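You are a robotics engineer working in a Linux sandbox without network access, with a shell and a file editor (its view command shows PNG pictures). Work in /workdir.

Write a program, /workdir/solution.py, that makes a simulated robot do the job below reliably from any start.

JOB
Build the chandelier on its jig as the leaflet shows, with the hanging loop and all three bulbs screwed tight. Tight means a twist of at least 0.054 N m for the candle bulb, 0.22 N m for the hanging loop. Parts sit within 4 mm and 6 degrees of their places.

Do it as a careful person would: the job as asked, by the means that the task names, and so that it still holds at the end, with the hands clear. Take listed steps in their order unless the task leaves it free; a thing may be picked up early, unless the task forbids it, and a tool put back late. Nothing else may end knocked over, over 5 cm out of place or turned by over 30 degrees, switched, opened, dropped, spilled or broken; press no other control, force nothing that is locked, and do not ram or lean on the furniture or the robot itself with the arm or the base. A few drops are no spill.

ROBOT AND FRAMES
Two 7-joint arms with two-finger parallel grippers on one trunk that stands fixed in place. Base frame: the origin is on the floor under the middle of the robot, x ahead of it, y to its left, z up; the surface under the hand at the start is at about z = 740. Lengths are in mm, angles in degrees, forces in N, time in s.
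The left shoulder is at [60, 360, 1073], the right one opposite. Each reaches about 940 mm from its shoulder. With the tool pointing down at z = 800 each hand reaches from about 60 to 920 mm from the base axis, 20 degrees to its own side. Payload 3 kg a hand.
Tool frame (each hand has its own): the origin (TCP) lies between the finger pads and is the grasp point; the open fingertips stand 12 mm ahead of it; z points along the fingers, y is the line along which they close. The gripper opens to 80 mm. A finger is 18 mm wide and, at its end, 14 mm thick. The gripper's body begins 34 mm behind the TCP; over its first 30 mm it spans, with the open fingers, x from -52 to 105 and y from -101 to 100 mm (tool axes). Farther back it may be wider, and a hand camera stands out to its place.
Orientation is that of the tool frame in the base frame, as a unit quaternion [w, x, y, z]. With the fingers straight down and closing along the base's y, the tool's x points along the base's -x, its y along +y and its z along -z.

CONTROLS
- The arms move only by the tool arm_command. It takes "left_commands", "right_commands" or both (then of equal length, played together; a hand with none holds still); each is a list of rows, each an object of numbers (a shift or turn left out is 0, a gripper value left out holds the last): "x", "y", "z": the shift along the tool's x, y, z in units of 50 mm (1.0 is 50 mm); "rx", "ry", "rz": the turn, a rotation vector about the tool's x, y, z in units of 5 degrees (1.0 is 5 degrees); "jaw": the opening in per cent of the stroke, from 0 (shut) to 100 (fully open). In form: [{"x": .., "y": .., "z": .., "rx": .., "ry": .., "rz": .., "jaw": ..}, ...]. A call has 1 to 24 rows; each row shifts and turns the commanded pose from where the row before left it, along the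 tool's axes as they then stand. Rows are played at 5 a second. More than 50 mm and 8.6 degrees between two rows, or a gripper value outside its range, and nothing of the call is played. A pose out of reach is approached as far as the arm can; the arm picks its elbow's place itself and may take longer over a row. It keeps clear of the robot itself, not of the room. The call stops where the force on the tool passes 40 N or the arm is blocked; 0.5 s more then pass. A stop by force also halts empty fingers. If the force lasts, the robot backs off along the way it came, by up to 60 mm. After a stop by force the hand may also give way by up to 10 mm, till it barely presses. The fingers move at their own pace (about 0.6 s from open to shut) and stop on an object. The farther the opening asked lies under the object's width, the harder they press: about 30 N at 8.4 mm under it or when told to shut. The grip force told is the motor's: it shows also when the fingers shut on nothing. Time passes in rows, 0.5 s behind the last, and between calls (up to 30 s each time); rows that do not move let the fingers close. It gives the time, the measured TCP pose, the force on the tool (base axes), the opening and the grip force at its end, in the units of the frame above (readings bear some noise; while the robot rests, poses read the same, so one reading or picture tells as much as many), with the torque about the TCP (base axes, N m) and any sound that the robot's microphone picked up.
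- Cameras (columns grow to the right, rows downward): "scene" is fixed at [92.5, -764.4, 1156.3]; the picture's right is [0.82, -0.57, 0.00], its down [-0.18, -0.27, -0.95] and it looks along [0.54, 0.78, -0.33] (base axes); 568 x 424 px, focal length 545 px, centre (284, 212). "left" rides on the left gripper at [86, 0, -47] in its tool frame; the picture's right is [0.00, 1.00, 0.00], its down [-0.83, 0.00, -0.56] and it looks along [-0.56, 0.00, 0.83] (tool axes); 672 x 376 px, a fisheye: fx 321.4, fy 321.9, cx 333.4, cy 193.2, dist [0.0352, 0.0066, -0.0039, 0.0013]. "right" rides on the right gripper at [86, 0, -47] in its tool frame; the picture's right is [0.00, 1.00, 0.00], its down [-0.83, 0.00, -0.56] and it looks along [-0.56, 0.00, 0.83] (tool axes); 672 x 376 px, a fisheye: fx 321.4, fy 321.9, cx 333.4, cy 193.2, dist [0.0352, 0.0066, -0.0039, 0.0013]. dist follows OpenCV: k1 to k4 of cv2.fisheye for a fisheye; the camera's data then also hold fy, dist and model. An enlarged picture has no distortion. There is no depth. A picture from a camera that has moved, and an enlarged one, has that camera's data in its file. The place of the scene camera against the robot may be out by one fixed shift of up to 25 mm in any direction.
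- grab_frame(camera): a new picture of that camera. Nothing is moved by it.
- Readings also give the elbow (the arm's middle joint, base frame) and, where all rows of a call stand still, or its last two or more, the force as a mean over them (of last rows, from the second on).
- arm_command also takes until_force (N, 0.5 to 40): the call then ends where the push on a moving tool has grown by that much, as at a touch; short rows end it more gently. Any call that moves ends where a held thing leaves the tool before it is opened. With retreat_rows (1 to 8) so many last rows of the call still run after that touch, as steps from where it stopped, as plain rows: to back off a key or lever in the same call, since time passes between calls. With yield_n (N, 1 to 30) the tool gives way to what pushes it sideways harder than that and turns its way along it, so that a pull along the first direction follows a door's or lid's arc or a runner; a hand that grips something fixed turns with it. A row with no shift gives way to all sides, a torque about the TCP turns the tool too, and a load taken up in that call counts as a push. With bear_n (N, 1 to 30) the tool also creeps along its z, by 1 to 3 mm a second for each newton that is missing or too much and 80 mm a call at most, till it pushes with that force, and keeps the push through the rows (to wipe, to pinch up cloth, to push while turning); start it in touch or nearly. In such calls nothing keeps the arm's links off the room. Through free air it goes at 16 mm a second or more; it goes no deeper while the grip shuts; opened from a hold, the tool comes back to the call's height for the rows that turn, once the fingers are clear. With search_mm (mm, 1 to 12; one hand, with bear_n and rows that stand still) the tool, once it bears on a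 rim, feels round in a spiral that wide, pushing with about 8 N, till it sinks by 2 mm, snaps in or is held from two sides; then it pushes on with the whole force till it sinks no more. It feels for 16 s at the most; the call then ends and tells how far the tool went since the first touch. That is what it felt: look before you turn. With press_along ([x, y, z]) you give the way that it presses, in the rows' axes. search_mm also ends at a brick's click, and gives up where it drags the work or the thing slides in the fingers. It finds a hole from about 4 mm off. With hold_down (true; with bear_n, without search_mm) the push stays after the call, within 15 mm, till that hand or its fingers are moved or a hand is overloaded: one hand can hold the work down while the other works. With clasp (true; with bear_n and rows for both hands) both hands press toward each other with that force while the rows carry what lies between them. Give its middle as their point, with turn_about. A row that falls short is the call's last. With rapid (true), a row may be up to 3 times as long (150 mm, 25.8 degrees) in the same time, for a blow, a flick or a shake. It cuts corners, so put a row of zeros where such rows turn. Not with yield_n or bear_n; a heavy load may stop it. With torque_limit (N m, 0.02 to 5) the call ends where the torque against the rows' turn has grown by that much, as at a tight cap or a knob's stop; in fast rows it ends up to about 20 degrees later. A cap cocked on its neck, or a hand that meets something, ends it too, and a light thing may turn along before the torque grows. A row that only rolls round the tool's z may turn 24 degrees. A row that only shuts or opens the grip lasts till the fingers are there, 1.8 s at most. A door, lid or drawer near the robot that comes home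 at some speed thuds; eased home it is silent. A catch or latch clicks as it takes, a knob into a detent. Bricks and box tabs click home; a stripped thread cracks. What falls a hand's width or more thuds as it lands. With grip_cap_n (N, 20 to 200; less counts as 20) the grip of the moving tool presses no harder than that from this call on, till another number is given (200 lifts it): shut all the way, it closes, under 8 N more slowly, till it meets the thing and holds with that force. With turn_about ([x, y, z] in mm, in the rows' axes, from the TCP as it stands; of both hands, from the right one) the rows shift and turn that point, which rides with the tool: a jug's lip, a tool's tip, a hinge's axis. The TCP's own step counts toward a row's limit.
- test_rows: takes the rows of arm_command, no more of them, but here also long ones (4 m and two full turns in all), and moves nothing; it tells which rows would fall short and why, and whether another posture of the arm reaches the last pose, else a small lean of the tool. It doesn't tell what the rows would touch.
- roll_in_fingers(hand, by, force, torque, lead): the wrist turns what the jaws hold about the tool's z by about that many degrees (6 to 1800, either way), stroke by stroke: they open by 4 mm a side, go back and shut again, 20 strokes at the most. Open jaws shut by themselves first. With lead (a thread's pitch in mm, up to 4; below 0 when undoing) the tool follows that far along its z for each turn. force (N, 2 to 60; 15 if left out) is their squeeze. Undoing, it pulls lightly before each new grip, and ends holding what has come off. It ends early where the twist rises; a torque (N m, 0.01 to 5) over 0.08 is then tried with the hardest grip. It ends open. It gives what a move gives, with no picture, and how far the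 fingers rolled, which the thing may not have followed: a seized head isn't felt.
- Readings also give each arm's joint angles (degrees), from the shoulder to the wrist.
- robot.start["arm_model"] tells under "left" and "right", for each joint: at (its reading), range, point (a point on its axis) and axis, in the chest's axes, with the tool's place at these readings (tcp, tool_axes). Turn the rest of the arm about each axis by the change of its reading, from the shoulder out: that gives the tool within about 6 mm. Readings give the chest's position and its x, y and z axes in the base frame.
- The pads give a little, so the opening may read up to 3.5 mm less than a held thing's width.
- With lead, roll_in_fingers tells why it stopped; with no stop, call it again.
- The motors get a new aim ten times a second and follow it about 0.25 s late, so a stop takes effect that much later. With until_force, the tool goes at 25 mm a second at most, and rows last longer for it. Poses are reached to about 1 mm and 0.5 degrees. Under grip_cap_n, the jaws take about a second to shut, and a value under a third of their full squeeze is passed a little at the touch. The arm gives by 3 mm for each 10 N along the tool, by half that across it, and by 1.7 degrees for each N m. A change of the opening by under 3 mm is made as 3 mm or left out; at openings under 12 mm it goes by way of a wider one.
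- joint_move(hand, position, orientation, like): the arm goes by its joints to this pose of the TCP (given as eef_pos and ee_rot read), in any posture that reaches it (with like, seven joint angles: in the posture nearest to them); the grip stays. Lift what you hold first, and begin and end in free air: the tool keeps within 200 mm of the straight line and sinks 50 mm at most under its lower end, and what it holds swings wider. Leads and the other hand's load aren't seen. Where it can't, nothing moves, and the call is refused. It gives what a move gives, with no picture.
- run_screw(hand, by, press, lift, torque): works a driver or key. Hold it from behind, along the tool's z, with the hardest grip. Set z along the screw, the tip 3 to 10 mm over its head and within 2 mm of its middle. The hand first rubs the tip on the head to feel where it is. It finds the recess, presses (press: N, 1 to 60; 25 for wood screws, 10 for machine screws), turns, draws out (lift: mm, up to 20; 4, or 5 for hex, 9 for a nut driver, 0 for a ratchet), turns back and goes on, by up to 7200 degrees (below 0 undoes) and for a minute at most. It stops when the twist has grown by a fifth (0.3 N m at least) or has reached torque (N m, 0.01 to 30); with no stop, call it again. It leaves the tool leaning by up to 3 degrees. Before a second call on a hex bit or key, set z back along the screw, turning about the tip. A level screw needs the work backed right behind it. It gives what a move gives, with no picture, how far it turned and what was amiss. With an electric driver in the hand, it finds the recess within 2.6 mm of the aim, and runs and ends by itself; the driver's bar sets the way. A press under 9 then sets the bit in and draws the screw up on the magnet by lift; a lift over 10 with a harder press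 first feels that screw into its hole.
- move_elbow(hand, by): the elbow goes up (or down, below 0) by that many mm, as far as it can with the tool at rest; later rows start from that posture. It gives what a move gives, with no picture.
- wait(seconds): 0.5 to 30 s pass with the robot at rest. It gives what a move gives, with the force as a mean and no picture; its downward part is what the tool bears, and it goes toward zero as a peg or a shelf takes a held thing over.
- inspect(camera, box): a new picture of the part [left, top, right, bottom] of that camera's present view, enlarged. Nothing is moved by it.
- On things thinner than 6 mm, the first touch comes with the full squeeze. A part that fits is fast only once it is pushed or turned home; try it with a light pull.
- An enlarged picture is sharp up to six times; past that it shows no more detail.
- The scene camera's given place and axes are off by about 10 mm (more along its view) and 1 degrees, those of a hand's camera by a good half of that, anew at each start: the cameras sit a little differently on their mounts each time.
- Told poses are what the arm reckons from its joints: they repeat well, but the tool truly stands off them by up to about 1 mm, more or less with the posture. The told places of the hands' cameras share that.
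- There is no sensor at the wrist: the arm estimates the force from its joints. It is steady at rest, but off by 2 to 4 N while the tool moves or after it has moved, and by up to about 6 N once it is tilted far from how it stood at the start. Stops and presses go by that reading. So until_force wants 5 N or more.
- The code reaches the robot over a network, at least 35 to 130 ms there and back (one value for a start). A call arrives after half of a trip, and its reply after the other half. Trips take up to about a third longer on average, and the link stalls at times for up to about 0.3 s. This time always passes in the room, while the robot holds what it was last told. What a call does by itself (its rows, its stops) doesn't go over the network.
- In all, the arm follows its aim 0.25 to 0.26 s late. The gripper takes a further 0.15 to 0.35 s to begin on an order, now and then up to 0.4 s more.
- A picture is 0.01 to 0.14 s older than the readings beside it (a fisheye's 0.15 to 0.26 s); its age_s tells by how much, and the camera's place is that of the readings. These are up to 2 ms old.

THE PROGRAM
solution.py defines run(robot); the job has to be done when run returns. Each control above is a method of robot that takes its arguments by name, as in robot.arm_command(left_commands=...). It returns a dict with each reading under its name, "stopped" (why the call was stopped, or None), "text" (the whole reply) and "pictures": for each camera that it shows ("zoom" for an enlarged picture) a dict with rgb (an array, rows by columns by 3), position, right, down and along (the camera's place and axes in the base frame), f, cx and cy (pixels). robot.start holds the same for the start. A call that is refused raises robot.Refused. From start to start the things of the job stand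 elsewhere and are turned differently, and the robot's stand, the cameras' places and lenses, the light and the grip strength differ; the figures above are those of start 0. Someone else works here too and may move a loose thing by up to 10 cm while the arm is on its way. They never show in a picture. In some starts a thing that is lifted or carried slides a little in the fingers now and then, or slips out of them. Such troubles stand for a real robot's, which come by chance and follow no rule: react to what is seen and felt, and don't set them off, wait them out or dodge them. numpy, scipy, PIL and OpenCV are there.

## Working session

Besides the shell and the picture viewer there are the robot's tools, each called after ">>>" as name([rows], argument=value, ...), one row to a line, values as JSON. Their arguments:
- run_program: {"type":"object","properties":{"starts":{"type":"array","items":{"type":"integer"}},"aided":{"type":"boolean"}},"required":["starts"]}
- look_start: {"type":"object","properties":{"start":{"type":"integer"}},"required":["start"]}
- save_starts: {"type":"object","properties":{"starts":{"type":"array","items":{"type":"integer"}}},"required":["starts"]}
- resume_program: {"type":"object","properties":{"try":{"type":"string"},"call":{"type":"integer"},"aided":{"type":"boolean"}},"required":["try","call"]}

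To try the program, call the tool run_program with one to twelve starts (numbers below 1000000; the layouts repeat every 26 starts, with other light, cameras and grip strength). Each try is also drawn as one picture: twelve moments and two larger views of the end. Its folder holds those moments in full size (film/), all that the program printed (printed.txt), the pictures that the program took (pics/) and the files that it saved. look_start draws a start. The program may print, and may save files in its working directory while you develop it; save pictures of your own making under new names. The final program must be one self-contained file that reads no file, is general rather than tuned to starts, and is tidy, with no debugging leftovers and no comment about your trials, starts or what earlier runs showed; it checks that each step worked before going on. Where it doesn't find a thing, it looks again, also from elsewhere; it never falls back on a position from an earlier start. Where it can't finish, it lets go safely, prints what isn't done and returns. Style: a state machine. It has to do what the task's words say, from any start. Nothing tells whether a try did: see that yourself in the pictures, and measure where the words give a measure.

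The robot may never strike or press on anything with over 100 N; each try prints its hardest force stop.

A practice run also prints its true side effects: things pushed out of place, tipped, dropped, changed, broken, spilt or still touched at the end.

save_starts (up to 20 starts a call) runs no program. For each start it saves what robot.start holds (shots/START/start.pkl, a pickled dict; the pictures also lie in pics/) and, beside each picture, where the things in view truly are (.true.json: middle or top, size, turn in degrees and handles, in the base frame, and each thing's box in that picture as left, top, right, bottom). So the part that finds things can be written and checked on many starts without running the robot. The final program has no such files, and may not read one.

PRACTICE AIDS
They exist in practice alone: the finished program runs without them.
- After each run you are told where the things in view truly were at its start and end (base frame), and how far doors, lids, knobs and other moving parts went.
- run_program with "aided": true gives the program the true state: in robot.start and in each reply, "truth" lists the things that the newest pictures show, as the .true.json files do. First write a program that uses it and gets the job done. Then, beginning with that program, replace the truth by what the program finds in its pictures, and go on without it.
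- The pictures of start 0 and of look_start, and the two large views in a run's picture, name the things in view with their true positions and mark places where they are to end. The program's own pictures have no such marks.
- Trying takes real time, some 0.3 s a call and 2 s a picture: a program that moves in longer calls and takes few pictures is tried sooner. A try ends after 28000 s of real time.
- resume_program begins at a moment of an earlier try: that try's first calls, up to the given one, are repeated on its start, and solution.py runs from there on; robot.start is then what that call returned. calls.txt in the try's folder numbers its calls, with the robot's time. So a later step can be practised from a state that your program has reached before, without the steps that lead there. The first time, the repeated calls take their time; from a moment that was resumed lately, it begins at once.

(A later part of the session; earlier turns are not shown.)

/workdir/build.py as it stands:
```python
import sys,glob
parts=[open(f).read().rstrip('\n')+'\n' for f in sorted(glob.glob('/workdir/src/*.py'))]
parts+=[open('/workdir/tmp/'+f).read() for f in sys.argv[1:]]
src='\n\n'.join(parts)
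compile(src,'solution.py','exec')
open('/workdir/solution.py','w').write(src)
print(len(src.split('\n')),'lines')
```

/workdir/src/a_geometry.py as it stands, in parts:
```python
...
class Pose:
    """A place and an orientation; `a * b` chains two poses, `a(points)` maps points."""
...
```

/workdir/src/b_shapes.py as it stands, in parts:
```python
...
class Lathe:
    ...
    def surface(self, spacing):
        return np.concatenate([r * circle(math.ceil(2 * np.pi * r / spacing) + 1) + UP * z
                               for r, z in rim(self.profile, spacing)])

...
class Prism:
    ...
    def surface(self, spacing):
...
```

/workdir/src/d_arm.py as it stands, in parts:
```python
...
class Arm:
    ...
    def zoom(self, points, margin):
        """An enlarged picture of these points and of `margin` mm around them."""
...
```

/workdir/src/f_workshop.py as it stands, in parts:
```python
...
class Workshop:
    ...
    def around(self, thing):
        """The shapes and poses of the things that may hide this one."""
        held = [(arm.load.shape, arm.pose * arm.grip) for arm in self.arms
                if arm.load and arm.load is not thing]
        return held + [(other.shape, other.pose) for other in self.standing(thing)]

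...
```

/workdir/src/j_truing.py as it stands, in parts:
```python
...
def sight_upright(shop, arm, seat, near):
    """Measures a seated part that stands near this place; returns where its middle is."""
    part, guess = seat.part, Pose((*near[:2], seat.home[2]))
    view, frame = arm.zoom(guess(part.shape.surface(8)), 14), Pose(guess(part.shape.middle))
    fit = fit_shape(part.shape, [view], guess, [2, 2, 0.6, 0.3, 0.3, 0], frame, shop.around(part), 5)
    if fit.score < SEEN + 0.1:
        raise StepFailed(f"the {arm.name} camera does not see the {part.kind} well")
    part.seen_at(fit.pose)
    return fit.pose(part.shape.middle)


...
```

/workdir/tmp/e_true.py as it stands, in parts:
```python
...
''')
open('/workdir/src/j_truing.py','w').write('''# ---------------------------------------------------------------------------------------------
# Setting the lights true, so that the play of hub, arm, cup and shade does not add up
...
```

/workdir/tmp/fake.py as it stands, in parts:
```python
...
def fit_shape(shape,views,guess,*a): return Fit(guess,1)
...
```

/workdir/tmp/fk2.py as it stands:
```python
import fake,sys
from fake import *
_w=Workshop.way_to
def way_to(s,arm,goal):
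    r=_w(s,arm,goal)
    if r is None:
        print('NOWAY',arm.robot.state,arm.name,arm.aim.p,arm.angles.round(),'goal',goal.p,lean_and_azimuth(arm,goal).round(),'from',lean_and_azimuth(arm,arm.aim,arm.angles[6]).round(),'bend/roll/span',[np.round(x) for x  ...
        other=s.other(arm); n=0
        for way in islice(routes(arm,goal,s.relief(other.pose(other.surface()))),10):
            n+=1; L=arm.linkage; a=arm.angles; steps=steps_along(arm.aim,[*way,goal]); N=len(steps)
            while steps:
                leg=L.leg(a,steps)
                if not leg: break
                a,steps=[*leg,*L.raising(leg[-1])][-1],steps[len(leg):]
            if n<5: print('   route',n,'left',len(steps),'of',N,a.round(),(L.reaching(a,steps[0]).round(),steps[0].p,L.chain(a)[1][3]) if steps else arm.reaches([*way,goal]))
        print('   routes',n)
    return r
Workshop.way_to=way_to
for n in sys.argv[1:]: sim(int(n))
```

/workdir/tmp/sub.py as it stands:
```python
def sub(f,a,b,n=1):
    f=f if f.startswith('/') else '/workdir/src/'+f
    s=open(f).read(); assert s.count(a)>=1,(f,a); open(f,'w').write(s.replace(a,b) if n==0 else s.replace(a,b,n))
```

```bash
cd /workdir/tmp; python3 - <<'E'
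from sub import sub
sub('j_truing.py', """    view, frame = arm.zoom(guess(part.shape.surface(8)), 14), Pose(guess(part.shape.middle))
    fit = fit_shape(part.shape, [view], guess, [2, 2, 0.6, 0.3, 0.3, 0], frame, shop.around(part), 5)
""", """    views, frame = [arm.zoom(guess(part.shape.surface(8)), 14)], Pose(guess(part.shape.middle))
    fit = fit_shape(part.shape, views, guess, [2, 2, 0.6, 0.3, 0.3, 0], frame, shop.around(part), 5)
""")
E
cd ..; python3 build.py; cd tmp; python3 lint.py x | grep -v "unused local"; (python3 fk2.py 10 > f10.log 2>&1 &) ; python3 fk2.py 3 > f3.log 2>&1; sleep 5; tail -n 30 f10.log f3.log
```

```text
2883 lines
unused finish
unused give_up
unused put_aside
unused recover
unused screw
==> f10.log <==

==> f3.log <==
The chandelier is built.
3 jig [660.  52.] 41s t 1393 {'test': 112, 'short': 0, 'cmd': 683, 'joint': 134, 'wait': 24} elbow -183 fetch:cup/l/397 q6 -9 fetch:loop/r/336 q3 48 screw:bulb/r/662 link -5 insert:sleeve/l/488 hop 5 hand_over:bulb/r/695
     calr7 ov5 call7 ov5 (coverR0:23) (sleeveL10:11) (bulbL27:30) (shadeR20:11)
```

```bash
cd /workdir; cat src/i_handling.py src/j_screwing.py
```

```text
# ---------------------------------------------------------------------------------------------
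# Handling parts
# ---------------------------------------------------------------------------------------------

SEEN = 0.35
HOVER = 32.0
SWINGS = (0, 15, -15, 30, -30)
HOST_EXTENTS = {"hub": 110, "arm": 70, "shade": 150}


class PartLost(StepFailed):
    """A part is not where it was thought to be."""

    def __init__(self, part):
        super().__init__(f"the {part.kind} is not where it should be")
        self.part = part


def sight_loose(shop, arm, part):
    match = refit(shop, part, [arm.zoom(part.surface(8), 14)], 8)
    if match.score < SEEN:
        raise PartLost(part)
    part.seen_at(match.pose)


def strays(pose, tool, crosswise):
    """Poses that a held part may have come to: slid down, swung round or gone askew."""
    turns = [*product(SWINGS, SWINGS if crosswise else [0])][1:]
    turns += [(side * swing, 0) for swing, side in product(range(45, 106, 15), (1, -1))]
    slid = [pose.shifted(-slide * rising_way(tool)) for slide in (12, 22)]
    return slid + [pose.turned(turn(tool.R @ (0, swing, skew)), tool.p) for swing, skew in turns]


def check_grip(shop, arm):
    """Measures how the part sits in the fingers; a poor match calls for a wider look."""
    part = arm.load
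    if not arm.holds():
        arm.settle()
    if not arm.holds():
        raise StepFailed(f"the {part.kind} has slipped out")
    part.pose = arm.pose * arm.grip
    tool, crosswise = arm.pose, angle_between(part.pose.axis, arm.pose.axis) < 125
    twist = 3 if crosswise or part.kind in TURNED_PARTS else 0
    slid, views = [4, 1.5 if crosswise else 0.7, 6, 2, 8, 2 * twist], []
    for wide in (False, True):
        views.insert(0, arm.frame() if wide else arm.zoom(part.surface(8), 12))
        match = Match(part, views, shop.around(part), tool)
        match.attempt([part.pose], [1.5, 0.7, 1, 1, 2, twist], 3)
        match.attempt([part.pose], slid, 9, 0.05)
        if wide:
            match.attempt(strays(part.pose, tool, crosswise), slid, 9, 0.1, 0.62)
        if crosswise:
            match.attempt(spun(part.kind, match.pose), slid, 5, 0.08, 0.5)
        if match.score > 0.5:
            break
    if match.score > 0.25:
        part.seen_at(match.pose)
        arm.grip = tool.inverse() * part.pose


def home_in(arm, tool, way, distances):
    """Nears the tool pose in steps that each take out the error of the last."""
    for distance in distances:
        error = tool.shifted(way * distance) * arm.pose.inverse()
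        if arm.feel(error * arm.aim, shift=12, until_force=12):
            raise StepFailed("the hand met something")


def close_on(arm, part, hold, tool, way):
    """Goes the last way to the tool pose, feeling for anything in between, and grips the part."""
    if arm.feel(arm.aim.shifted(tool.p - arm.pose.p), shift=5, until_force=8):
        if (arm.pose.p - tool.p) @ way > 2:
            raise StepFailed(f"the fingers met something on the way to the {part.kind}")
        arm.feel(arm.aim.shifted(way))
    if not arm.shut_on(hold.width):
        arm.jaw(opening_for(hold))
        raise PartLost(part)
    arm.take(part)
    arm.grip = settled(part.kind, hold, arm.grip)


def fetch(shop, plan):
    arm, part, hold = plan.arm, plan.part, plan.hold
    shop.set_opening(arm, opening_for(hold))
    above = part.surface(8)[:, 2].max() + HOVER - plan.tool.p[2]
    shop.travel(arm, plan.tool.shifted(UP * above))
    before = part.pose
    sight_loose(shop, arm, part)
    centre = before(UP * hold.height)
    swing = turn_of(part.pose.R @ before.R.T)[2]
    shift = (part.pose(UP * hold.height) - centre) * (1, 1, 0)
    tool = plan.tool.turned(rot_z(swing), centre).shifted(shift)
    if not np.isfinite(Scene(shop, shop.standing(part)).holding(arm, hold, [tool]).cost):
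        raise StepFailed(f"there is no room for the hand at the {part.kind}")
    way = rising_way(tool)
    home_in(arm, tool, way, [above - 4, above - 10])
    close_on(arm, part, hold, tool, way)
    shop.unseat(part)
    arm.move(arm.aim.shifted(UP * 35), shift=12)
    check_grip(shop, arm)


def let_go(shop, arm, part, width):
    """Opens the fingers and lifts them above the part and whatever it sits on."""
    arm.jaw(width)
    arm.load = arm.grip = None
    top = max(thing.surface(8)[:, 2].max() for thing in shop.standing()
              if flat_distance(thing.pose.p, part.pose.p) < 6)
    clear = arm.aim.shifted(rising_way(arm.aim) * 20)
    clear = Pose((*clear.p[:2], max(top + HOVER, clear.p[2])), clear.R)
    arm.move(arm.aim.shifted(rising_way(arm.aim) * 20), clear, clear, shift=15)


def put_down(shop, arm, hold, spots, slack):
    """Sets the held part down at the first of the spots where the hand has room."""
    part, scene, best = arm.load, Scene(shop, shop.standing()), Choice()
    for spot in spots:
        best = min(best, scene.setting(arm, hold, arm.grip, spot, slack), key=cost_of)
        if best.cost < TIGHT:
            break
    if best.tool is None:
        raise StepFailed(f"there is no room to put the {part.kind} down")
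    arm.trying = best.tool
    hanging = TABLE - best.tool(arm.surface())[:, 2].min()
    shop.travel(arm, best.tool.shifted(UP * (28 + max(hanging, -3))))
    check_grip(shop, arm)
    rest = Thing(part.kind, set_on_table(part.kind, part.pose))
    landing = arm.aim.shifted(UP * (rest.surface(2.5)[:, 2].min() - part.surface(2.5)[:, 2].min()))
    arm.feel(landing.shifted(UP * 1.5), shift=4, until_force=12)
    arm.feel(landing.shifted(-UP * 2.5), shift=2, until_force=5)
    part.pose = set_on_table(part.kind, arm.pose * arm.grip)
    let_go(shop, arm, part, opening_for(hold._replace(aside=0)))
    arm.trying = None
    sight_loose(shop, arm, part)


def set_down_here(shop):
    """Lowers the held part until it rests on whatever is under it, and lets go."""
    arm = shop.holder()
    part, gap = arm.load, arm.pose(arm.surface())[:, 2].min() - TABLE
    arm.feel(arm.aim.shifted(-UP * gap), shift=5, until_force=6)
    part.pose = arm.pose * arm.grip
    let_go(shop, arm, part, arm.width + 18)


def meeting_pose(shop, giver, taking):
    """Where the giver offers the part: both hands lean toward each other, low over the table."""
    taker, relief = shop.other(giver), Scene(shop, shop.standing()).relief
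    if cKDTree(GRIPPER.surface(11)).query(taking(GRIPPER.surface(11)))[0].min() < 6:
        raise StepFailed("the hands would touch each other")
    apart, outward = unit(taking.axis - UP), heading(90 * giver.side)
    down = unit(np.cross(apart, (0, 1, 0)))
    in_tool = np.array([down, apart, np.cross(down, apart)])
    rotation = np.c_[-UP, outward, np.cross(-UP, outward)] @ in_tool
    offsets = product((-200, -150, -80), range(-225, 226, 75), (110, 150, 190, 240, 300))
    places = [shop.jig.pose.p + offset for offset in offsets]
    offers = [Pose(place, rot_y(pitch) @ rotation) for place, pitch in product(places, (0, -15))]
    costs = np.array([(offer.p[2] - TABLE) / 25 for offer in offers])
    for arm, hand in ((giver, Pose()), (taker, taking)):
        retreat = [[offer * hand * Pose(-UP * back) for offer in offers]
                   for back in range(0, 101, 20)]
        costs += 2 * np.max([relief.crowding(arm, tools, arm.surface()) for tools in retreat], 0)
    if not np.isfinite(costs.min()):
        raise StepFailed("there is no room for the hands to meet")
    return offers[int(np.argmin(costs))]


def sight_offered(giver, taker):
    """Measures the part in one hand with the other's camera; it may have swung in the fingers."""
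    part, tool, spread = giver.load, giver.pose, [2, 2, 2, 2, 4, 2]
    for margin, widest in ((22, 36), (70, 108)):
        view = taker.zoom(part.surface(8), margin)
        match = Match(part, [view], [(fingers(giver.width), tool)], tool)
        swings = sorted(range(-widest, widest + 1, 12), key=abs)
        match.attempt([part.pose.turned(turn(swing * tool.R[:, 1]), tool.p) for swing in swings],
                      spread, 5, enough=0.6)
        if match.attempt(spun(part.kind, match.pose), spread, 5, 0.08, 0.5).score > 0.45:
            break
    if match.score < SEEN:
        raise StepFailed(f"the {taker.name} camera does not see the {part.kind}")
    part.seen_at(match.pose)
    giver.grip = tool.inverse() * part.pose


def hand_over(shop, giver, grip):
    """The other hand takes the held part by its top, in this grip."""
    taker, part = shop.other(giver), giver.load
    hold = TOP_HOLDS[part.kind]

    def taking():
        roll = 0 if part.kind in TURNED_PARTS else bearing(giver.grip.R[1]) - 90
        return giver.grip * Pose(R=rot_z(roll)) * grip.inverse()

    shop.park(taker)
    taker.jaw(opening_for(hold))
    shop.travel(giver, meeting_pose(shop, giver, taking()))
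    check_grip(shop, giver)
    tool, back = giver.pose * taking(), part.pose.axis
    shop.fly(taker, tool.shifted(back * 100))
    taker.move(tool.shifted(back * 60), tool.shifted(back * 60), shift=20)
    sight_offered(giver, taker)
    if angle_between(back, part.pose.axis) > 10:
        raise StepFailed(f"the {part.kind} has swung round in the fingers")
    tool = giver.pose * taking()
    home_in(taker, tool, back, [48, 40])
    try:
        close_on(taker, part, hold, tool, back)
    except StepFailed as failure:
        taker.move(tool.shifted(back * 60), shift=15)
        raise StepFailed(f"the {taker.name} hand did not get the {part.kind}") from failure
    giver.jaw(giver.width + 16)
    giver.load = giver.grip = None
    giver.move(giver.aim * Pose(-UP * 40), giver.aim * Pose(-UP * 100), shift=20)
    check_grip(shop, taker)


def holding_at(arm, goal):
    """The tool pose, nearest to the present one, that has the held part at the goal."""
    if arm.load.kind not in KEYED_PARTS:
        now = arm.pose * arm.grip
        goal = Pose(goal.p, aligning(now.axis, goal.axis) @ now.R)
    return goal * arm.grip.inverse()


def sight_host(shop, arm, seat, tool):
    """Hovers over the seat, and measures what the held part goes on."""
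    host, hover = seat.base, hovering(seat, tool)
    lift = Scene(shop, shop.standing()).relief.lifts(arm, [hover], arm.surface(), 9)[0]
    shop.travel(arm, hover.shifted(UP * max(lift, 0)))
    check_grip(shop, arm)
    points = host.surface(5)
    mouth = seat.goal((-ARM_SPAN, 0, 35) if seat.kind == "arm" else UP * seat.depth)
    points = points[np.linalg.norm(points - mouth, axis=1) < HOST_EXTENTS.get(seat.kind, 45)]
    spread = [2, 2, 0.4, 0.4, 0.4, seat.kind in KEYED_PARTS]
    fit = fit_shape(host.shape, [arm.zoom(points, 11)], host.pose, spread, Pose(points.mean(0)),
                    shop.around(host), 5)
    if fit.score > SEEN:
        host.pose = fit.pose
    arm.move(Pose((*holding_at(arm, seat.goal).p[:2], arm.aim.p[2]), arm.aim.R), shift=20)


def ease_in(arm, seat, tool):
    """Starts the hub into its close nest: a corner dips in and goes home, the rest follows."""
    corners = [seat.goal.R @ heading(30 + 60 * i) for i in range(6)]
    corner = max(corners, key=lambda corner: corner @ tool.R[:, 1] * (-1) ** len(arm.failures))

    def tipped(ahead, height, tilt):
        pose = tool.turned(turn(tilt * np.cross(UP, corner)), seat.goal(UP * HUB_FOOT))
        return pose.shifted(ahead * corner + UP * (seat.depth + height))

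    arm.move(tipped(-2.5, 12, 7), shift=10, swing=2)
    home_in(arm, tipped(-2.5, 2.6, 7), UP, [7, 4, 0])
    error = arm.aim * tipped(-2.5, 2.6, 7).inverse()
    way = (2.5, 2.6, 7), (2.5, 0, 5), (2, -2.5, 2.5), (1.5, -4, 0), (0, -6, 0)
    arm.feel(*(error * tipped(*step) for step in way), shift=1.5, swing=0.5, until_force=10)


def insert(shop, arm, seat):
    """Slides the held part on to its seat, as far as the hand can follow it."""
    choice = Scene(shop, shop.standing(), seat).seating(arm, arm.grip)
    if not np.isfinite(choice.cost):
        raise StepFailed(f"the {arm.name} hand cannot bring the {seat.kind} to its seat")
    arm.trying = choice.tool
    sight_host(shop, arm, seat, choice.tool)
    tool, way = holding_at(arm, seat.goal), seat.goal.axis

    def left():
        return (arm.pose.p - tool.p) @ way

    if seat.kind == "hub":
        ease_in(arm, seat, tool)
    else:
        home_in(arm, tool, way, [seat.depth + gap for gap in (14, 8, 3)])
    lowest, before = choice.drop or -3, np.inf
    for _ in range(7):
        arm.feel(arm.aim.shifted(-way * (left() - lowest)), shift=2.5, until_force=5)
        blocked, before = abs(left() - before) < 1.5, left()
        if blocked and seat.kind != "hub" and (left() > seat.depth - 5 or seat.kind == "arm"):
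            arm.play([{}] * 2, bear_n=5, search_mm=3, press_along=list(-way @ arm.pose.R))
            arm.aim, before = arm.pose, np.inf
        if not arm.holds():
            raise StepFailed(f"the {seat.kind} has slipped out")
        if left() < choice.drop + (5 if seat.kind == "shade" else 2.5):
            break
    if left() > max(choice.drop + 2.5, seat.depth - 25):
        raise StepFailed(f"the {seat.kind} does not go on")
    arm.load.pose = seat.upright(Pose(seat.goal.p, (arm.pose * arm.grip).R))


def check_seated(shop, arm, seat, part):
    """Makes sure that the part is down on its seat; a part that is stuck higher up is found."""
    part.pose = seat.upright(Pose(seat.goal(-UP * seat.thread), part.pose.R))
    spread, points = [3, 3, 2, 1, 1, 2 if part.kind in TURNED_PARTS else 0], part.surface(8)
    for heights in np.arange(0, seat.thread + 4, 3), np.arange(0, seat.depth + seat.thread + 6, 5):
        view = arm.zoom(np.concatenate([points, points + UP * heights[-1]]), 12)
        match = Match(part, [view], shop.around(part))
        match.attempt([part.pose.shifted(UP * height) for height in heights], spread, 6)
        if match.score > SEEN and seat.bears(match.pose):
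            part.pose = match.pose
            return
    if match.score < SEEN + 0.1:
        raise PartLost(part)
    part.pose = match.pose
    raise StepFailed(f"the {part.kind} is not down on its seat")
# ---------------------------------------------------------------------------------------------
# Screwing
# ---------------------------------------------------------------------------------------------

# A thread: its pitch, the twist (N m) to read for it to be surely tight and the one to aim at,
# degrees for each row and for a fair stroke, where to grip the part and how wide to open round it.
Thread = namedtuple("Thread", "pitch tight aim swing fair hold opening")
THREADS = {"bulb": Thread(2.5, 0.19, 0.28, 8, 60, Hold(42, 32), 48),
           "loop": Thread(1.4, 0.3, 0.42, 6, 200, Hold(44, 6), 46)}
MOST_STROKES, PAD_WIDTH = 70, 18.0


class Crank:
    """Turns a part on its thread, stroke by stroke, within the sweep that the hand has room for.

    The hand starts at the sweep's beginning, with the part in its fingers or between them.
    The twist's reading has an offset, which shows whenever the fingers open after a stroke.
    """

    def __init__(self, shop, arm, seat):
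        self.arm, self.seat, self.part, self.thread = arm, seat, seat.part, THREADS[seat.kind]
        self.rotation, self.angle, self.turned = arm.aim.R, 0.0, 0.0
        self.offsets, self.firm, self.gained = [], [], [0.0]
        self.pinch = arm.width
        tools = [arm.aim.turned(rot_z(azimuth), self.part.pose.p) for azimuth in AZIMUTHS]
        costs = Scene(shop, shop.standing(), seat).around.crowding(arm, tools, hand_surface(50))
        steps = max(2, free_turns(np.r_[0, 0, 0, costs[3:]])[0])
        while steps > 2 and not arm.reaches(tools[1:steps + 1]):
            steps -= 1
        self.sweep = 10.0 * steps

    def turn(self, angle, **options):
        """Turns the gripped part clockwise, following the thread; returns why it was stopped."""
        arm, start, lead = self.arm, self.arm.aim, self.thread.pitch / 360
        steps = np.linspace(0, angle, math.ceil(angle / self.thread.swing - 0.01) + 1)[1:]
        poses = [start.turned(rot_z(-step), self.part.pose.p).shifted(-UP * lead * step)
                 for step in steps]
        before = bearing(arm.pose.R[:, 0])
        stopped = arm.feel(*poses, swing=8.5, **options)
        short = (angle - before + bearing(arm.pose.R[:, 0]) + 60) % 360 - 60
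        self.angle, self.turned = self.angle + angle - short, self.turned + angle - short
        sunk = min(lead * self.turned, self.seat.thread)
        self.part.pose = Pose((*self.part.pose.p[:2], self.seat.goal.p[2] - sunk),
                              rot_z(short - angle) @ self.part.pose.R)
        trouble = stopped or ("out of reach" if short > 5 else None)
        if trouble and "torque" not in trouble:
            raise StepFailed(f"the {self.part.kind} could not be turned: {trouble}")
        return stopped

    def twist(self):
        """The twist on the part; it reads true only after a clockwise turn."""
        return self.arm.read("moment")[2] - np.median(self.offsets or [0])

    def lag(self):
        """How far the loop has stayed behind the fingers, by prying them apart."""
        return bearing((PAD_WIDTH, max(0.0, self.arm.width - self.pinch)))

    def nip_up(self):
        """Turns on in small steps while the twist rises; tells whether it has risen."""
        twists = [self.twist()]
        while sum(twists[-2:]) < 2 * self.thread.aim and len(twists) < 14:
            if self.angle > self.sweep + 6 or self.lag() > 12:
                break
            if len(twists) > 6 and max(twists[-3:]) < 0.15 and self.lag() < 2.5:
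                return False
            self.turn(2)
            twists.append(self.twist())
        return True

    def stroke(self):
        """Turns to the end of the sweep, or until the part has come to bear."""
        step = 4
        while self.sweep - self.angle > 3:
            stopped = self.turn(min(self.sweep - self.angle, step), torque_limit=0.25)
            if (stopped or self.twist() > 0.2) and self.nip_up():
                break
            step = 24 * self.thread.swing

    def release(self):
        """Opens the fingers; the twist falls by as much as the part has borne."""
        arm, before, lag = self.arm, self.arm.read("moment")[2], self.lag()
        arm.jaw(self.thread.opening)
        arm.load = arm.grip = None
        self.offsets.append(arm.read("moment")[2])
        self.firm.append(before - self.offsets[-1] > self.thread.tight or lag > 10)
        self.part.pose, self.turned = self.part.pose * Pose(R=rot_z(lag)), self.turned - lag
        self.gained.append(self.turned)

    def is_tight(self):
        """Whether the part has borne the twist twice running, and has hardly turned any more."""
        borne = sum(self.firm[-2:]) == 2
        return borne and self.gained[-1] - self.gained[-2] < min(45, self.sweep - 3)

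    def is_hopeless(self):
        turns = self.seat.thread / self.thread.pitch
        return self.turned > 360 * (turns + 2) or len(self.firm) > MOST_STROKES

    def grip(self):
        if not self.arm.shut_on(self.thread.hold.width):
            raise StepFailed(f"the fingers did not get the {self.part.kind}")
        self.pinch = self.arm.width

    def turn_back(self):
        """Takes the open hand back: for a bulb all the way, for the loop to its flat sides."""
        arm, start = self.arm, 0.0
        if self.part.kind == "loop":
            start = (bearing(self.rotation[:, 1]) - bearing(self.part.pose.R[:, 0])) % 180
        if start > self.sweep - 10:
            raise StepFailed(f"there is no room to turn the {self.part.kind}")
        centre = self.part.pose(UP * self.thread.hold.height)
        angles = np.linspace(self.angle, start, math.ceil(abs(self.angle - start) / 8) + 2)
        arm.move(*(Pose(centre, rot_z(-angle) @ self.rotation) for angle in angles), swing=8.5)
        home_in(arm, arm.aim, UP, [0])
        self.angle = start


def hover_over(shop, seat, opening):
    """Brings an open hand over a part that stands on its seat; returns that arm."""
    scene, tilts = Scene(shop, shop.standing(), seat), (0, 10) if seat.thread else (0, 10, 20)
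    choice, arm = min(((scene.seating(arm, top_grip(seat.kind, 0, tilt)), arm)
                       for arm, tilt in product(shop.arms, tilts)), key=lambda pair: pair[0].cost)
    if not np.isfinite(choice.cost):
        raise StepFailed(f"no hand can get at the {seat.kind}")
    arm.trying = choice.tool
    shop.set_opening(arm, opening)
    shop.travel(arm, choice.tool.shifted(UP * 55))
    return arm


def sight_on_thread(shop, arm, seat):
    part, spread = seat.part, [2, 2, 4, 1, 1, 10 if seat.kind == "loop" else 0]
    match = Match(part, [arm.zoom(part.surface(8), 14)], shop.around(part))
    if match.attempt([part.pose, *spun(part.kind, part.pose)], spread, 8, enough=0.7).score < SEEN:
        raise PartLost(part)
    part.pose = seat.upright(match.pose)


def reach_round(arm, part, hold):
    """Lowers the open fingers round a seated part; returns the tool's pose there."""
    tool = Pose(part.pose(UP * hold.height), arm.aim.R)
    if arm.feel(tool, shift=5, until_force=10):
        raise StepFailed(f"the fingers met something on the way to the {part.kind}")
    return tool


def screw_tight(shop, seat):
    """Screws the part down on its seat until it is tight; returns the arm that did it.

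    If the hand that has brought the part is cramped, it only starts it, and None is returned.
    """
    thread, arm = THREADS[seat.kind], shop.holder()
    if arm is None:
        arm = hover_over(shop, seat, thread.opening)
        sight_on_thread(shop, arm, seat)
        reach_round(arm, seat.part, thread.hold)
    try:
        crank = Crank(shop, arm, seat)
        if arm.load:
            arm.feel(arm.aim.shifted(-UP))
            crank.turn(min(crank.sweep, 120), torque_limit=0.6)
            crank.release()
            if crank.sweep < thread.fair:
                return None
        while not crank.is_tight():
            if crank.is_hopeless():
                raise StepFailed(f"the {seat.kind} does not come tight")
            crank.turn_back()
            crank.grip()
            crank.stroke()
            crank.release()
        return arm
    finally:
        let_go(shop, arm, seat.part, thread.opening)
```

```bash
cd /workdir/tmp; sleep 5; tail -n 5 f10.log; cat fk2.py | head -80; (python3 fk2.py 5 > f5.log 2>&1 &) ; python3 fk2.py 21 > f21.log 2>&1; sleep 15; tail -n 5 f5.log f21.log
```

```text
The chandelier is built.
10 jig [710. 100.] 51s t 1589 {'test': 119, 'short': 0, 'cmd': 767, 'joint': 164, 'wait': 24} elbow -237 fetch:cup/l/502 q6 -6 fetch:hub/l/174 q3 42 screw:loop/l/493 link -6 insert:sleeve/l/578 hop 5 put_aside:hub/l/205
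     calr7 ov5 call7 ov5 (cupL0:18) (hubL0:17) (shadeL45:26) (bulbL30:39) (loopL32:58) (shadeR0:12)
import fake,sys
from fake import *
_w=Workshop.way_to
def way_to(s,arm,goal):
    r=_w(s,arm,goal)
    if r is None:
        print('NOWAY',arm.robot.state,arm.name,arm.aim.p,arm.angles.round(),'goal',goal.p,lean_and_azimuth(arm,goal).round(),'from',lean_and_azimuth(arm,arm.aim,arm.angles[6]).round(),'bend/roll/span',[np.round(x) for x in arm.posture(*stack([goal]))[3:]],arm.strain([goal]))
        other=s.other(arm); n=0
        for way in islice(routes(arm,goal,s.relief(other.pose(other.surface()))),10):
            n+=1; L=arm.linkage; a=arm.angles; steps=steps_along(arm.aim,[*way,goal]); N=len(steps)
            while steps:
                leg=L.leg(a,steps)
                if not leg: break
                a,steps=[*leg,*L.raising(leg[-1])][-1],steps[len(leg):]
            if n<5: print('   route',n,'left',len(steps),'of',N,a.round(),(L.reaching(a,steps[0]).round(),steps[0].p,L.chain(a)[1][3]) if steps else arm.reaches([*way,goal]))
        print('   routes',n)
    return r
Workshop.way_to=way_to
for n in sys.argv[1:]: sim(int(n))
==> f5.log <==
The chandelier is built.
5 jig [660.   0.] 41s t 1426 {'test': 117, 'short': 0, 'cmd': 687, 'joint': 146, 'wait': 24} elbow -162 fetch:cup/l/387 q6 -12 put_aside:arm/r/150 q3 50 fetch:cup/r/375 link -9 insert:sleeve/r/487 hop 5 fetch:cup/r/376
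     calr7 ov5 call7 ov5 (coverR0:21) (shadeR0:6) (bulbR15:14)

==> f21.log <==
The chandelier is built.
21 jig [ 459. -150.] 33s t 1385 {'test': 109, 'short': 0, 'cmd': 677, 'joint': 162, 'wait': 24} elbow -22 fetch:arm/l/134 q6 -14 put_aside:bulb/r/693 q3 37 fetch:bulb/l/604 link -23 insert:sleeve/l/475 hop 5 fetch:bulb/r/532
     calr7 ov5 call7 ov5 (loopR12:10) (shadeR0:11)
```

```bash
cd /workdir; python3 build.py dev.py full.py; cat tmp/t40.py tmp/t41.py tmp/off.py tmp/full.py
```

```text
2982 lines
from show import *
import glob,sys
np.set_printoptions(suppress=True,precision=1,linewidth=200)
for d in sorted(glob.glob('/workdir/runs/%s*'%sys.argv[1])):
    run=d.split('/')[-1]
    st=[(l.split()[1],int(l.split()[3])) for l in open(d+'/dev.txt') if l.startswith('## ') and 'END' not in l]
    i=[k for k,(s,c) in enumerate(st) if s=='true_up'][0]; a=st[i][1]
    jig=pickle.load(open(d+'/stock.pkl','rb'))[0][1]
    J=np.r_[np.round(jig[:2]/10)*10,740]
    print('==',run,'jig',jig,J)
    F=pickle.load(open(d+'/fits.pkl','rb')); best={}
    for name,ns,g,(p,R),score in F:
        if ns and ns[0]>a and (ns[0] not in best or score>best[ns[0]][-1]): best[ns[0]]=(name,p,R,score)
    for n,(name,p,R,score) in sorted(best.items()):
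        if np.hypot(*(p-J)[:2])>135: continue
        z=pickle.load(open(d+'/v%04d.pkl'%n,'rb')); t=z['truth']; t=t['things'] if isinstance(t,dict) else t
        state=[s for s,c in st if c<n][-1]
        if name=='cover':
            print(n,state,z['hand'][0],'cover fit',(p-J)[:2],'%.2f'%score,'true',[(np.array(x['centre'])-J)[:2] for x in t if x['name'] in('hub cover','stem column')]); continue
        ang=round(bearing(p-J)/120)*120; u=heading(ang); tt=np.cross(UP,u); H=J+124*u
        rt=lambda q:'r%+.1f t%+.1f'%((q-H)@u,(q-H)@tt)
        c=p+R[:,2]*(55 if name=='shade' else 0)
        print(n,state,z['hand'][0],'%4d'%ang,name,rt(c),'z%.1f'%p[2],'tilt r%+.1f t%+.1f'%(57.3*R[:,2]@u,57.3*R[:,2]@tt),'%.2f'%score,'|',' '.join('%s(%s z%d)'%(x['name'].split()[-1],rt(np.array(x['centre'])),x['centre'][2]) for x in t if np.hypot(*(np.array(x['centre'])-H)[:2])<15))
from show import *
import glob,sys
for d in sorted(sum((glob.glob('/workdir/runs/%s*'%a) for a in sys.argv[1:]),[])):
    run=d.split('/')[-1]
    st=[(l.split()[1],int(l.split()[3]),(l.split()+[''])[6]) for l in open(d+'/dev.txt') if l.startswith('## ') and 'END' not in l]
    jig=pickle.load(open(d+'/stock.pkl','rb'))[0][1]; J=np.r_[np.round(jig[:2]/10)*10,740]
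    ph={}
    for f in sorted(glob.glob(d+'/v*.pkl')):
        n=int(f[-8:-4]); past=[x for x in st if x[1]<n]
        if not past: continue
        sc=[k for i,(s,c,k) in enumerate(past[:-1]) if s=='screw' and past[i+1][0] in('plan','true_up')]
        key='%d'%len(sc)
        if any(s=='true_up' for s,c,k in past): key='T' if past[-1][0]=='true_up' else 'S'
        if past[-1][0]=='screw' or key=='T' or (key=='0' and past[-1][2] in('','arm')): continue
        t=pickle.load(open(f,'rb'))['truth'] or []; t=t['things'] if isinstance(t,dict) else t
        for x in t:
            c=np.array(x['centre'])-J; r=np.hypot(*c[:2]); nm=x['name'].split()[-1]
            if (nm=='arm' and abs(r-77)<5) or (nm in('cup','sleeve') and abs(r-124)<6 and c[2]<110 and c[2]>80):
                ang=round(bearing(c)/120)*120
                if abs(bearing(c)-ang)<5: ph.setdefault(key,{}).setdefault(ang,[]).append((bearing(c)-ang) if nm!='arm' or key in'01' else np.nan)
    print(run[-3:],' | '.join(k+': '+' '.join('%+.1f'%np.nanmean(v.get(a,[np.nan])) for a in(0,120,-120)) for k,v in ph.items()))
import numpy as np,sys
R={
209:((510,-100),[(472,-167,818),(471,-33,819),(587,-99,818)],[(447,8,825),(448,-207,824),(633,-99,824)],[(449,-208,847),(447,8,848),(634,-99,847)],[(633,-99,876),(447,9,877),(449,-209,876)]),
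212:((610,50),[(572,118,819),(571,-16,818),(687,50,818)],[(547,-57,824),(734,50,824),(549,158,825)],[(734,50,846),(550,159,847),(547,-57,846)],[(547,-58,876),(548,157,877),(733,50,876)]),
214:((610,0),[(572,-67,819),(572,67,818),(688,1,818)],[(548,108,823),(736,1,823),(550,-108,825)],[(550,-108,847),(735,1,846),(549,108,846)],[(549,108,875),(738,2,875),(550,-109,877)]),
216:((610,100),[(570,166,818),(571,34,819),(687,100,818)],[(547,-6,825),(545,207,824),(734,100,824)],[(547,-7,847),(545,207,846),(734,100,846)],[(734,98,876),(544,208,876),(546,-6,877)]),
217:((610,100),[(572,168,818),(571,33,818),(687,100,819)],[(549,209,824),(547,-6,823),(733,100,825)],[(549,209,846),(547,-7,846),(734,99,847)],[(733,99,877),(547,-8,875),(548,208,876)]),
218:((710,100),[(787,100,819),(671,167,818),(671,33,818)],[(648,-7,824),(648,209,824),(833,99,825)],[(648,-8,846),(648,208,846),(833,99,847)],[(648,210,876),(833,99,877),(647,-8,876)]),
219:((510,-100),[(472,-167,819),(472,-33,818),(588,-99,818)],[(634,-99,824),(449,-207,825),(448,7,824)],[(448,7,847),(634,-99,847),(448,-207,848)],[(633,-99,876),(448,7,876),(448,-206,877)]),
220:((510,-50),[(471,17,818),(471,-117,818),(587,-51,819)],[(447,-158,824),(633,-51,825),(448,58,824)],[(633,-51,847),(446,-158,846),(448,58,846)],[(449,58,876),(446,-160,876),(632,-51,877)]),
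221:((510,0),[(471,67,818),(471,-66,818),(587,1,819)],[(447,-107,824),(633,1,825),(447,108,824)],[(447,108,847),(633,1,848),(447,-107,847)],[(633,1,877),(447,109,876),(448,-107,876)]),
224:((660,-50),[(737,-50,818),(621,-117,818),(621,17,819)],[(783,-50,824),(598,-158,824),(598,57,825)],[(598,57,848),(784,-49,847),(597,-158,847)],[(597,57,877),(597,-159,876),(783,-51,876)]),
}
for s,(j,*P) in R.items():
    for a in (0,120,240):
        u=np.array([np.cos(np.radians(a)),np.sin(np.radians(a))]); t=np.array([-u[1],u[0]])
        o=[]
        for name,L,r in zip('arm cup sleeve shade'.split(),P,(77.3,124,124,124)):
            p=min(L,key=lambda p:np.hypot(*(np.array(p[:2])-j-r*u)))
            d=np.array(p[:2])-j-r*u
            o.append('%s r%+.1f t%+.1f z%d |%.1f|'%(name,d@u,d@t,p[2],np.hypot(*d)))
        print(s,'%3d'%a,'  '.join(o))
def _state(self):
    s=self.shop
    return dict(things=[(t.kind,t.pose.p,t.pose.R) for t in s.things],seats=[(s.things.index(x.part) if x.part in s.things else None,x.done) for x in s.seats],
      arms=[((a.mount.p,a.mount.R),a.bias,a.parked,a.lane) for a in s.arms],area=s.area,call=COUNT[0]+BASE[0],start={k:v for k,v in START.items()})
BASE=[0]; START={}
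def _wrap(name):
    f=getattr(Builder,name)
    def g(self):
        rd=self.shop.arms[0].readings
        if name=='plan':
            pickle.dump(_state(self),open('st%04d.pkl'%(COUNT[0]+BASE[0]),'wb'))
        log('##',name,'call',COUNT[0]+BASE[0],'t',rd['time'],self.seat.kind if self.seat else '',('TROUBLE: %s'%self.trouble)[:260] if name in('recover','give_up') else '')
        if name=='recover': print('R',COUNT[0]+BASE[0],self.failed.name,self.seat.kind if self.seat else '',str(self.trouble)[:60])
        r=f(self)
        if name=='plan' and r is State.FETCH:
            p=self.move; log('   PLAN',p.part.kind,p.part.pose.p,p.arm.name,'az %.0f tilt %.0f'%(bearing(p.tool.R[:,0]),angle_between(p.tool.axis,-UP)),p.hold,p.placer.name,p.spot.p if p.spot else 'seat','%.1f'%p.cost)
        if name=='calibrate':
            for a in self.shop.arms: log('CAL',a.name,a.mount.p,turn_of(a.mount.R).round(2).tolist(),a.bias,self.shop.jig.pose.p)
        if name=='survey' and not os.path.exists('stock.pkl'): pickle.dump([(t.kind,t.pose.p,t.pose.R) for t in self.shop.things],open('stock.pkl','wb'))
        if name in('insert','screw','fetch','hand_over','put_aside'): tr(self.move.part.kind if self.move else self.seat.kind)
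        return r
    setattr(Builder,name,g)
for _s in State:
    if _s is not State.END: _wrap(_s.name.lower())
def tr(name):
    t=TRUTH.get('now') or []
    t=t['things'] if isinstance(t,dict) else t
    if t: log('   truth',[(x['centre'],x['yaw'],x['tilt']) for x in t if name in x['name']])
def run(robot):
    spy=Spy(robot); st=None
    if 'arm_model' not in robot.start or 'left' not in robot.start.get('pictures',{}) or robot.start['time']>0:
        st=pickle.load(open(open('/workdir/tmp/resume.txt').read().strip(),'rb'))
        spy.start=dict(robot.start,**st['start']); BASE[0]=COUNT[0]=st['call']; BASE[0]=0
    START.update(arm_model=spy.start['arm_model'],pictures={h:dict(spy.start['pictures'][h],rgb=np.zeros((376,672,0),np.uint8)) for h in HANDS})
    b=Builder(spy); s=b.shop
    try:
        if st:
            s.things=[Thing(k,Pose(p,R)) for k,p,R in st['things']]; T=s.things; s.set_jig(T[0].pose); s.things=T; s.jig=T[0]; s.lay_out(); s.area=st['area']
            for x,(i,d) in zip(s.seats,st['seats']): x.part,x.done=(None if i is None else s.things[i]),d
            for a,(m,bias,parked,lane) in zip(s.arms,st['arms']): a.mount,a.bias,a.parked,a.lane,a.calibrated=Pose(*m),bias,parked,lane,True; a.aim=a.pose
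            b.find_jig=lambda:State.PLAN
        b.run()
        log('## END',s.arms[0].readings['time'],time.process_time())
    except Exception: log(traceback.format_exc()); print('EXC')
```

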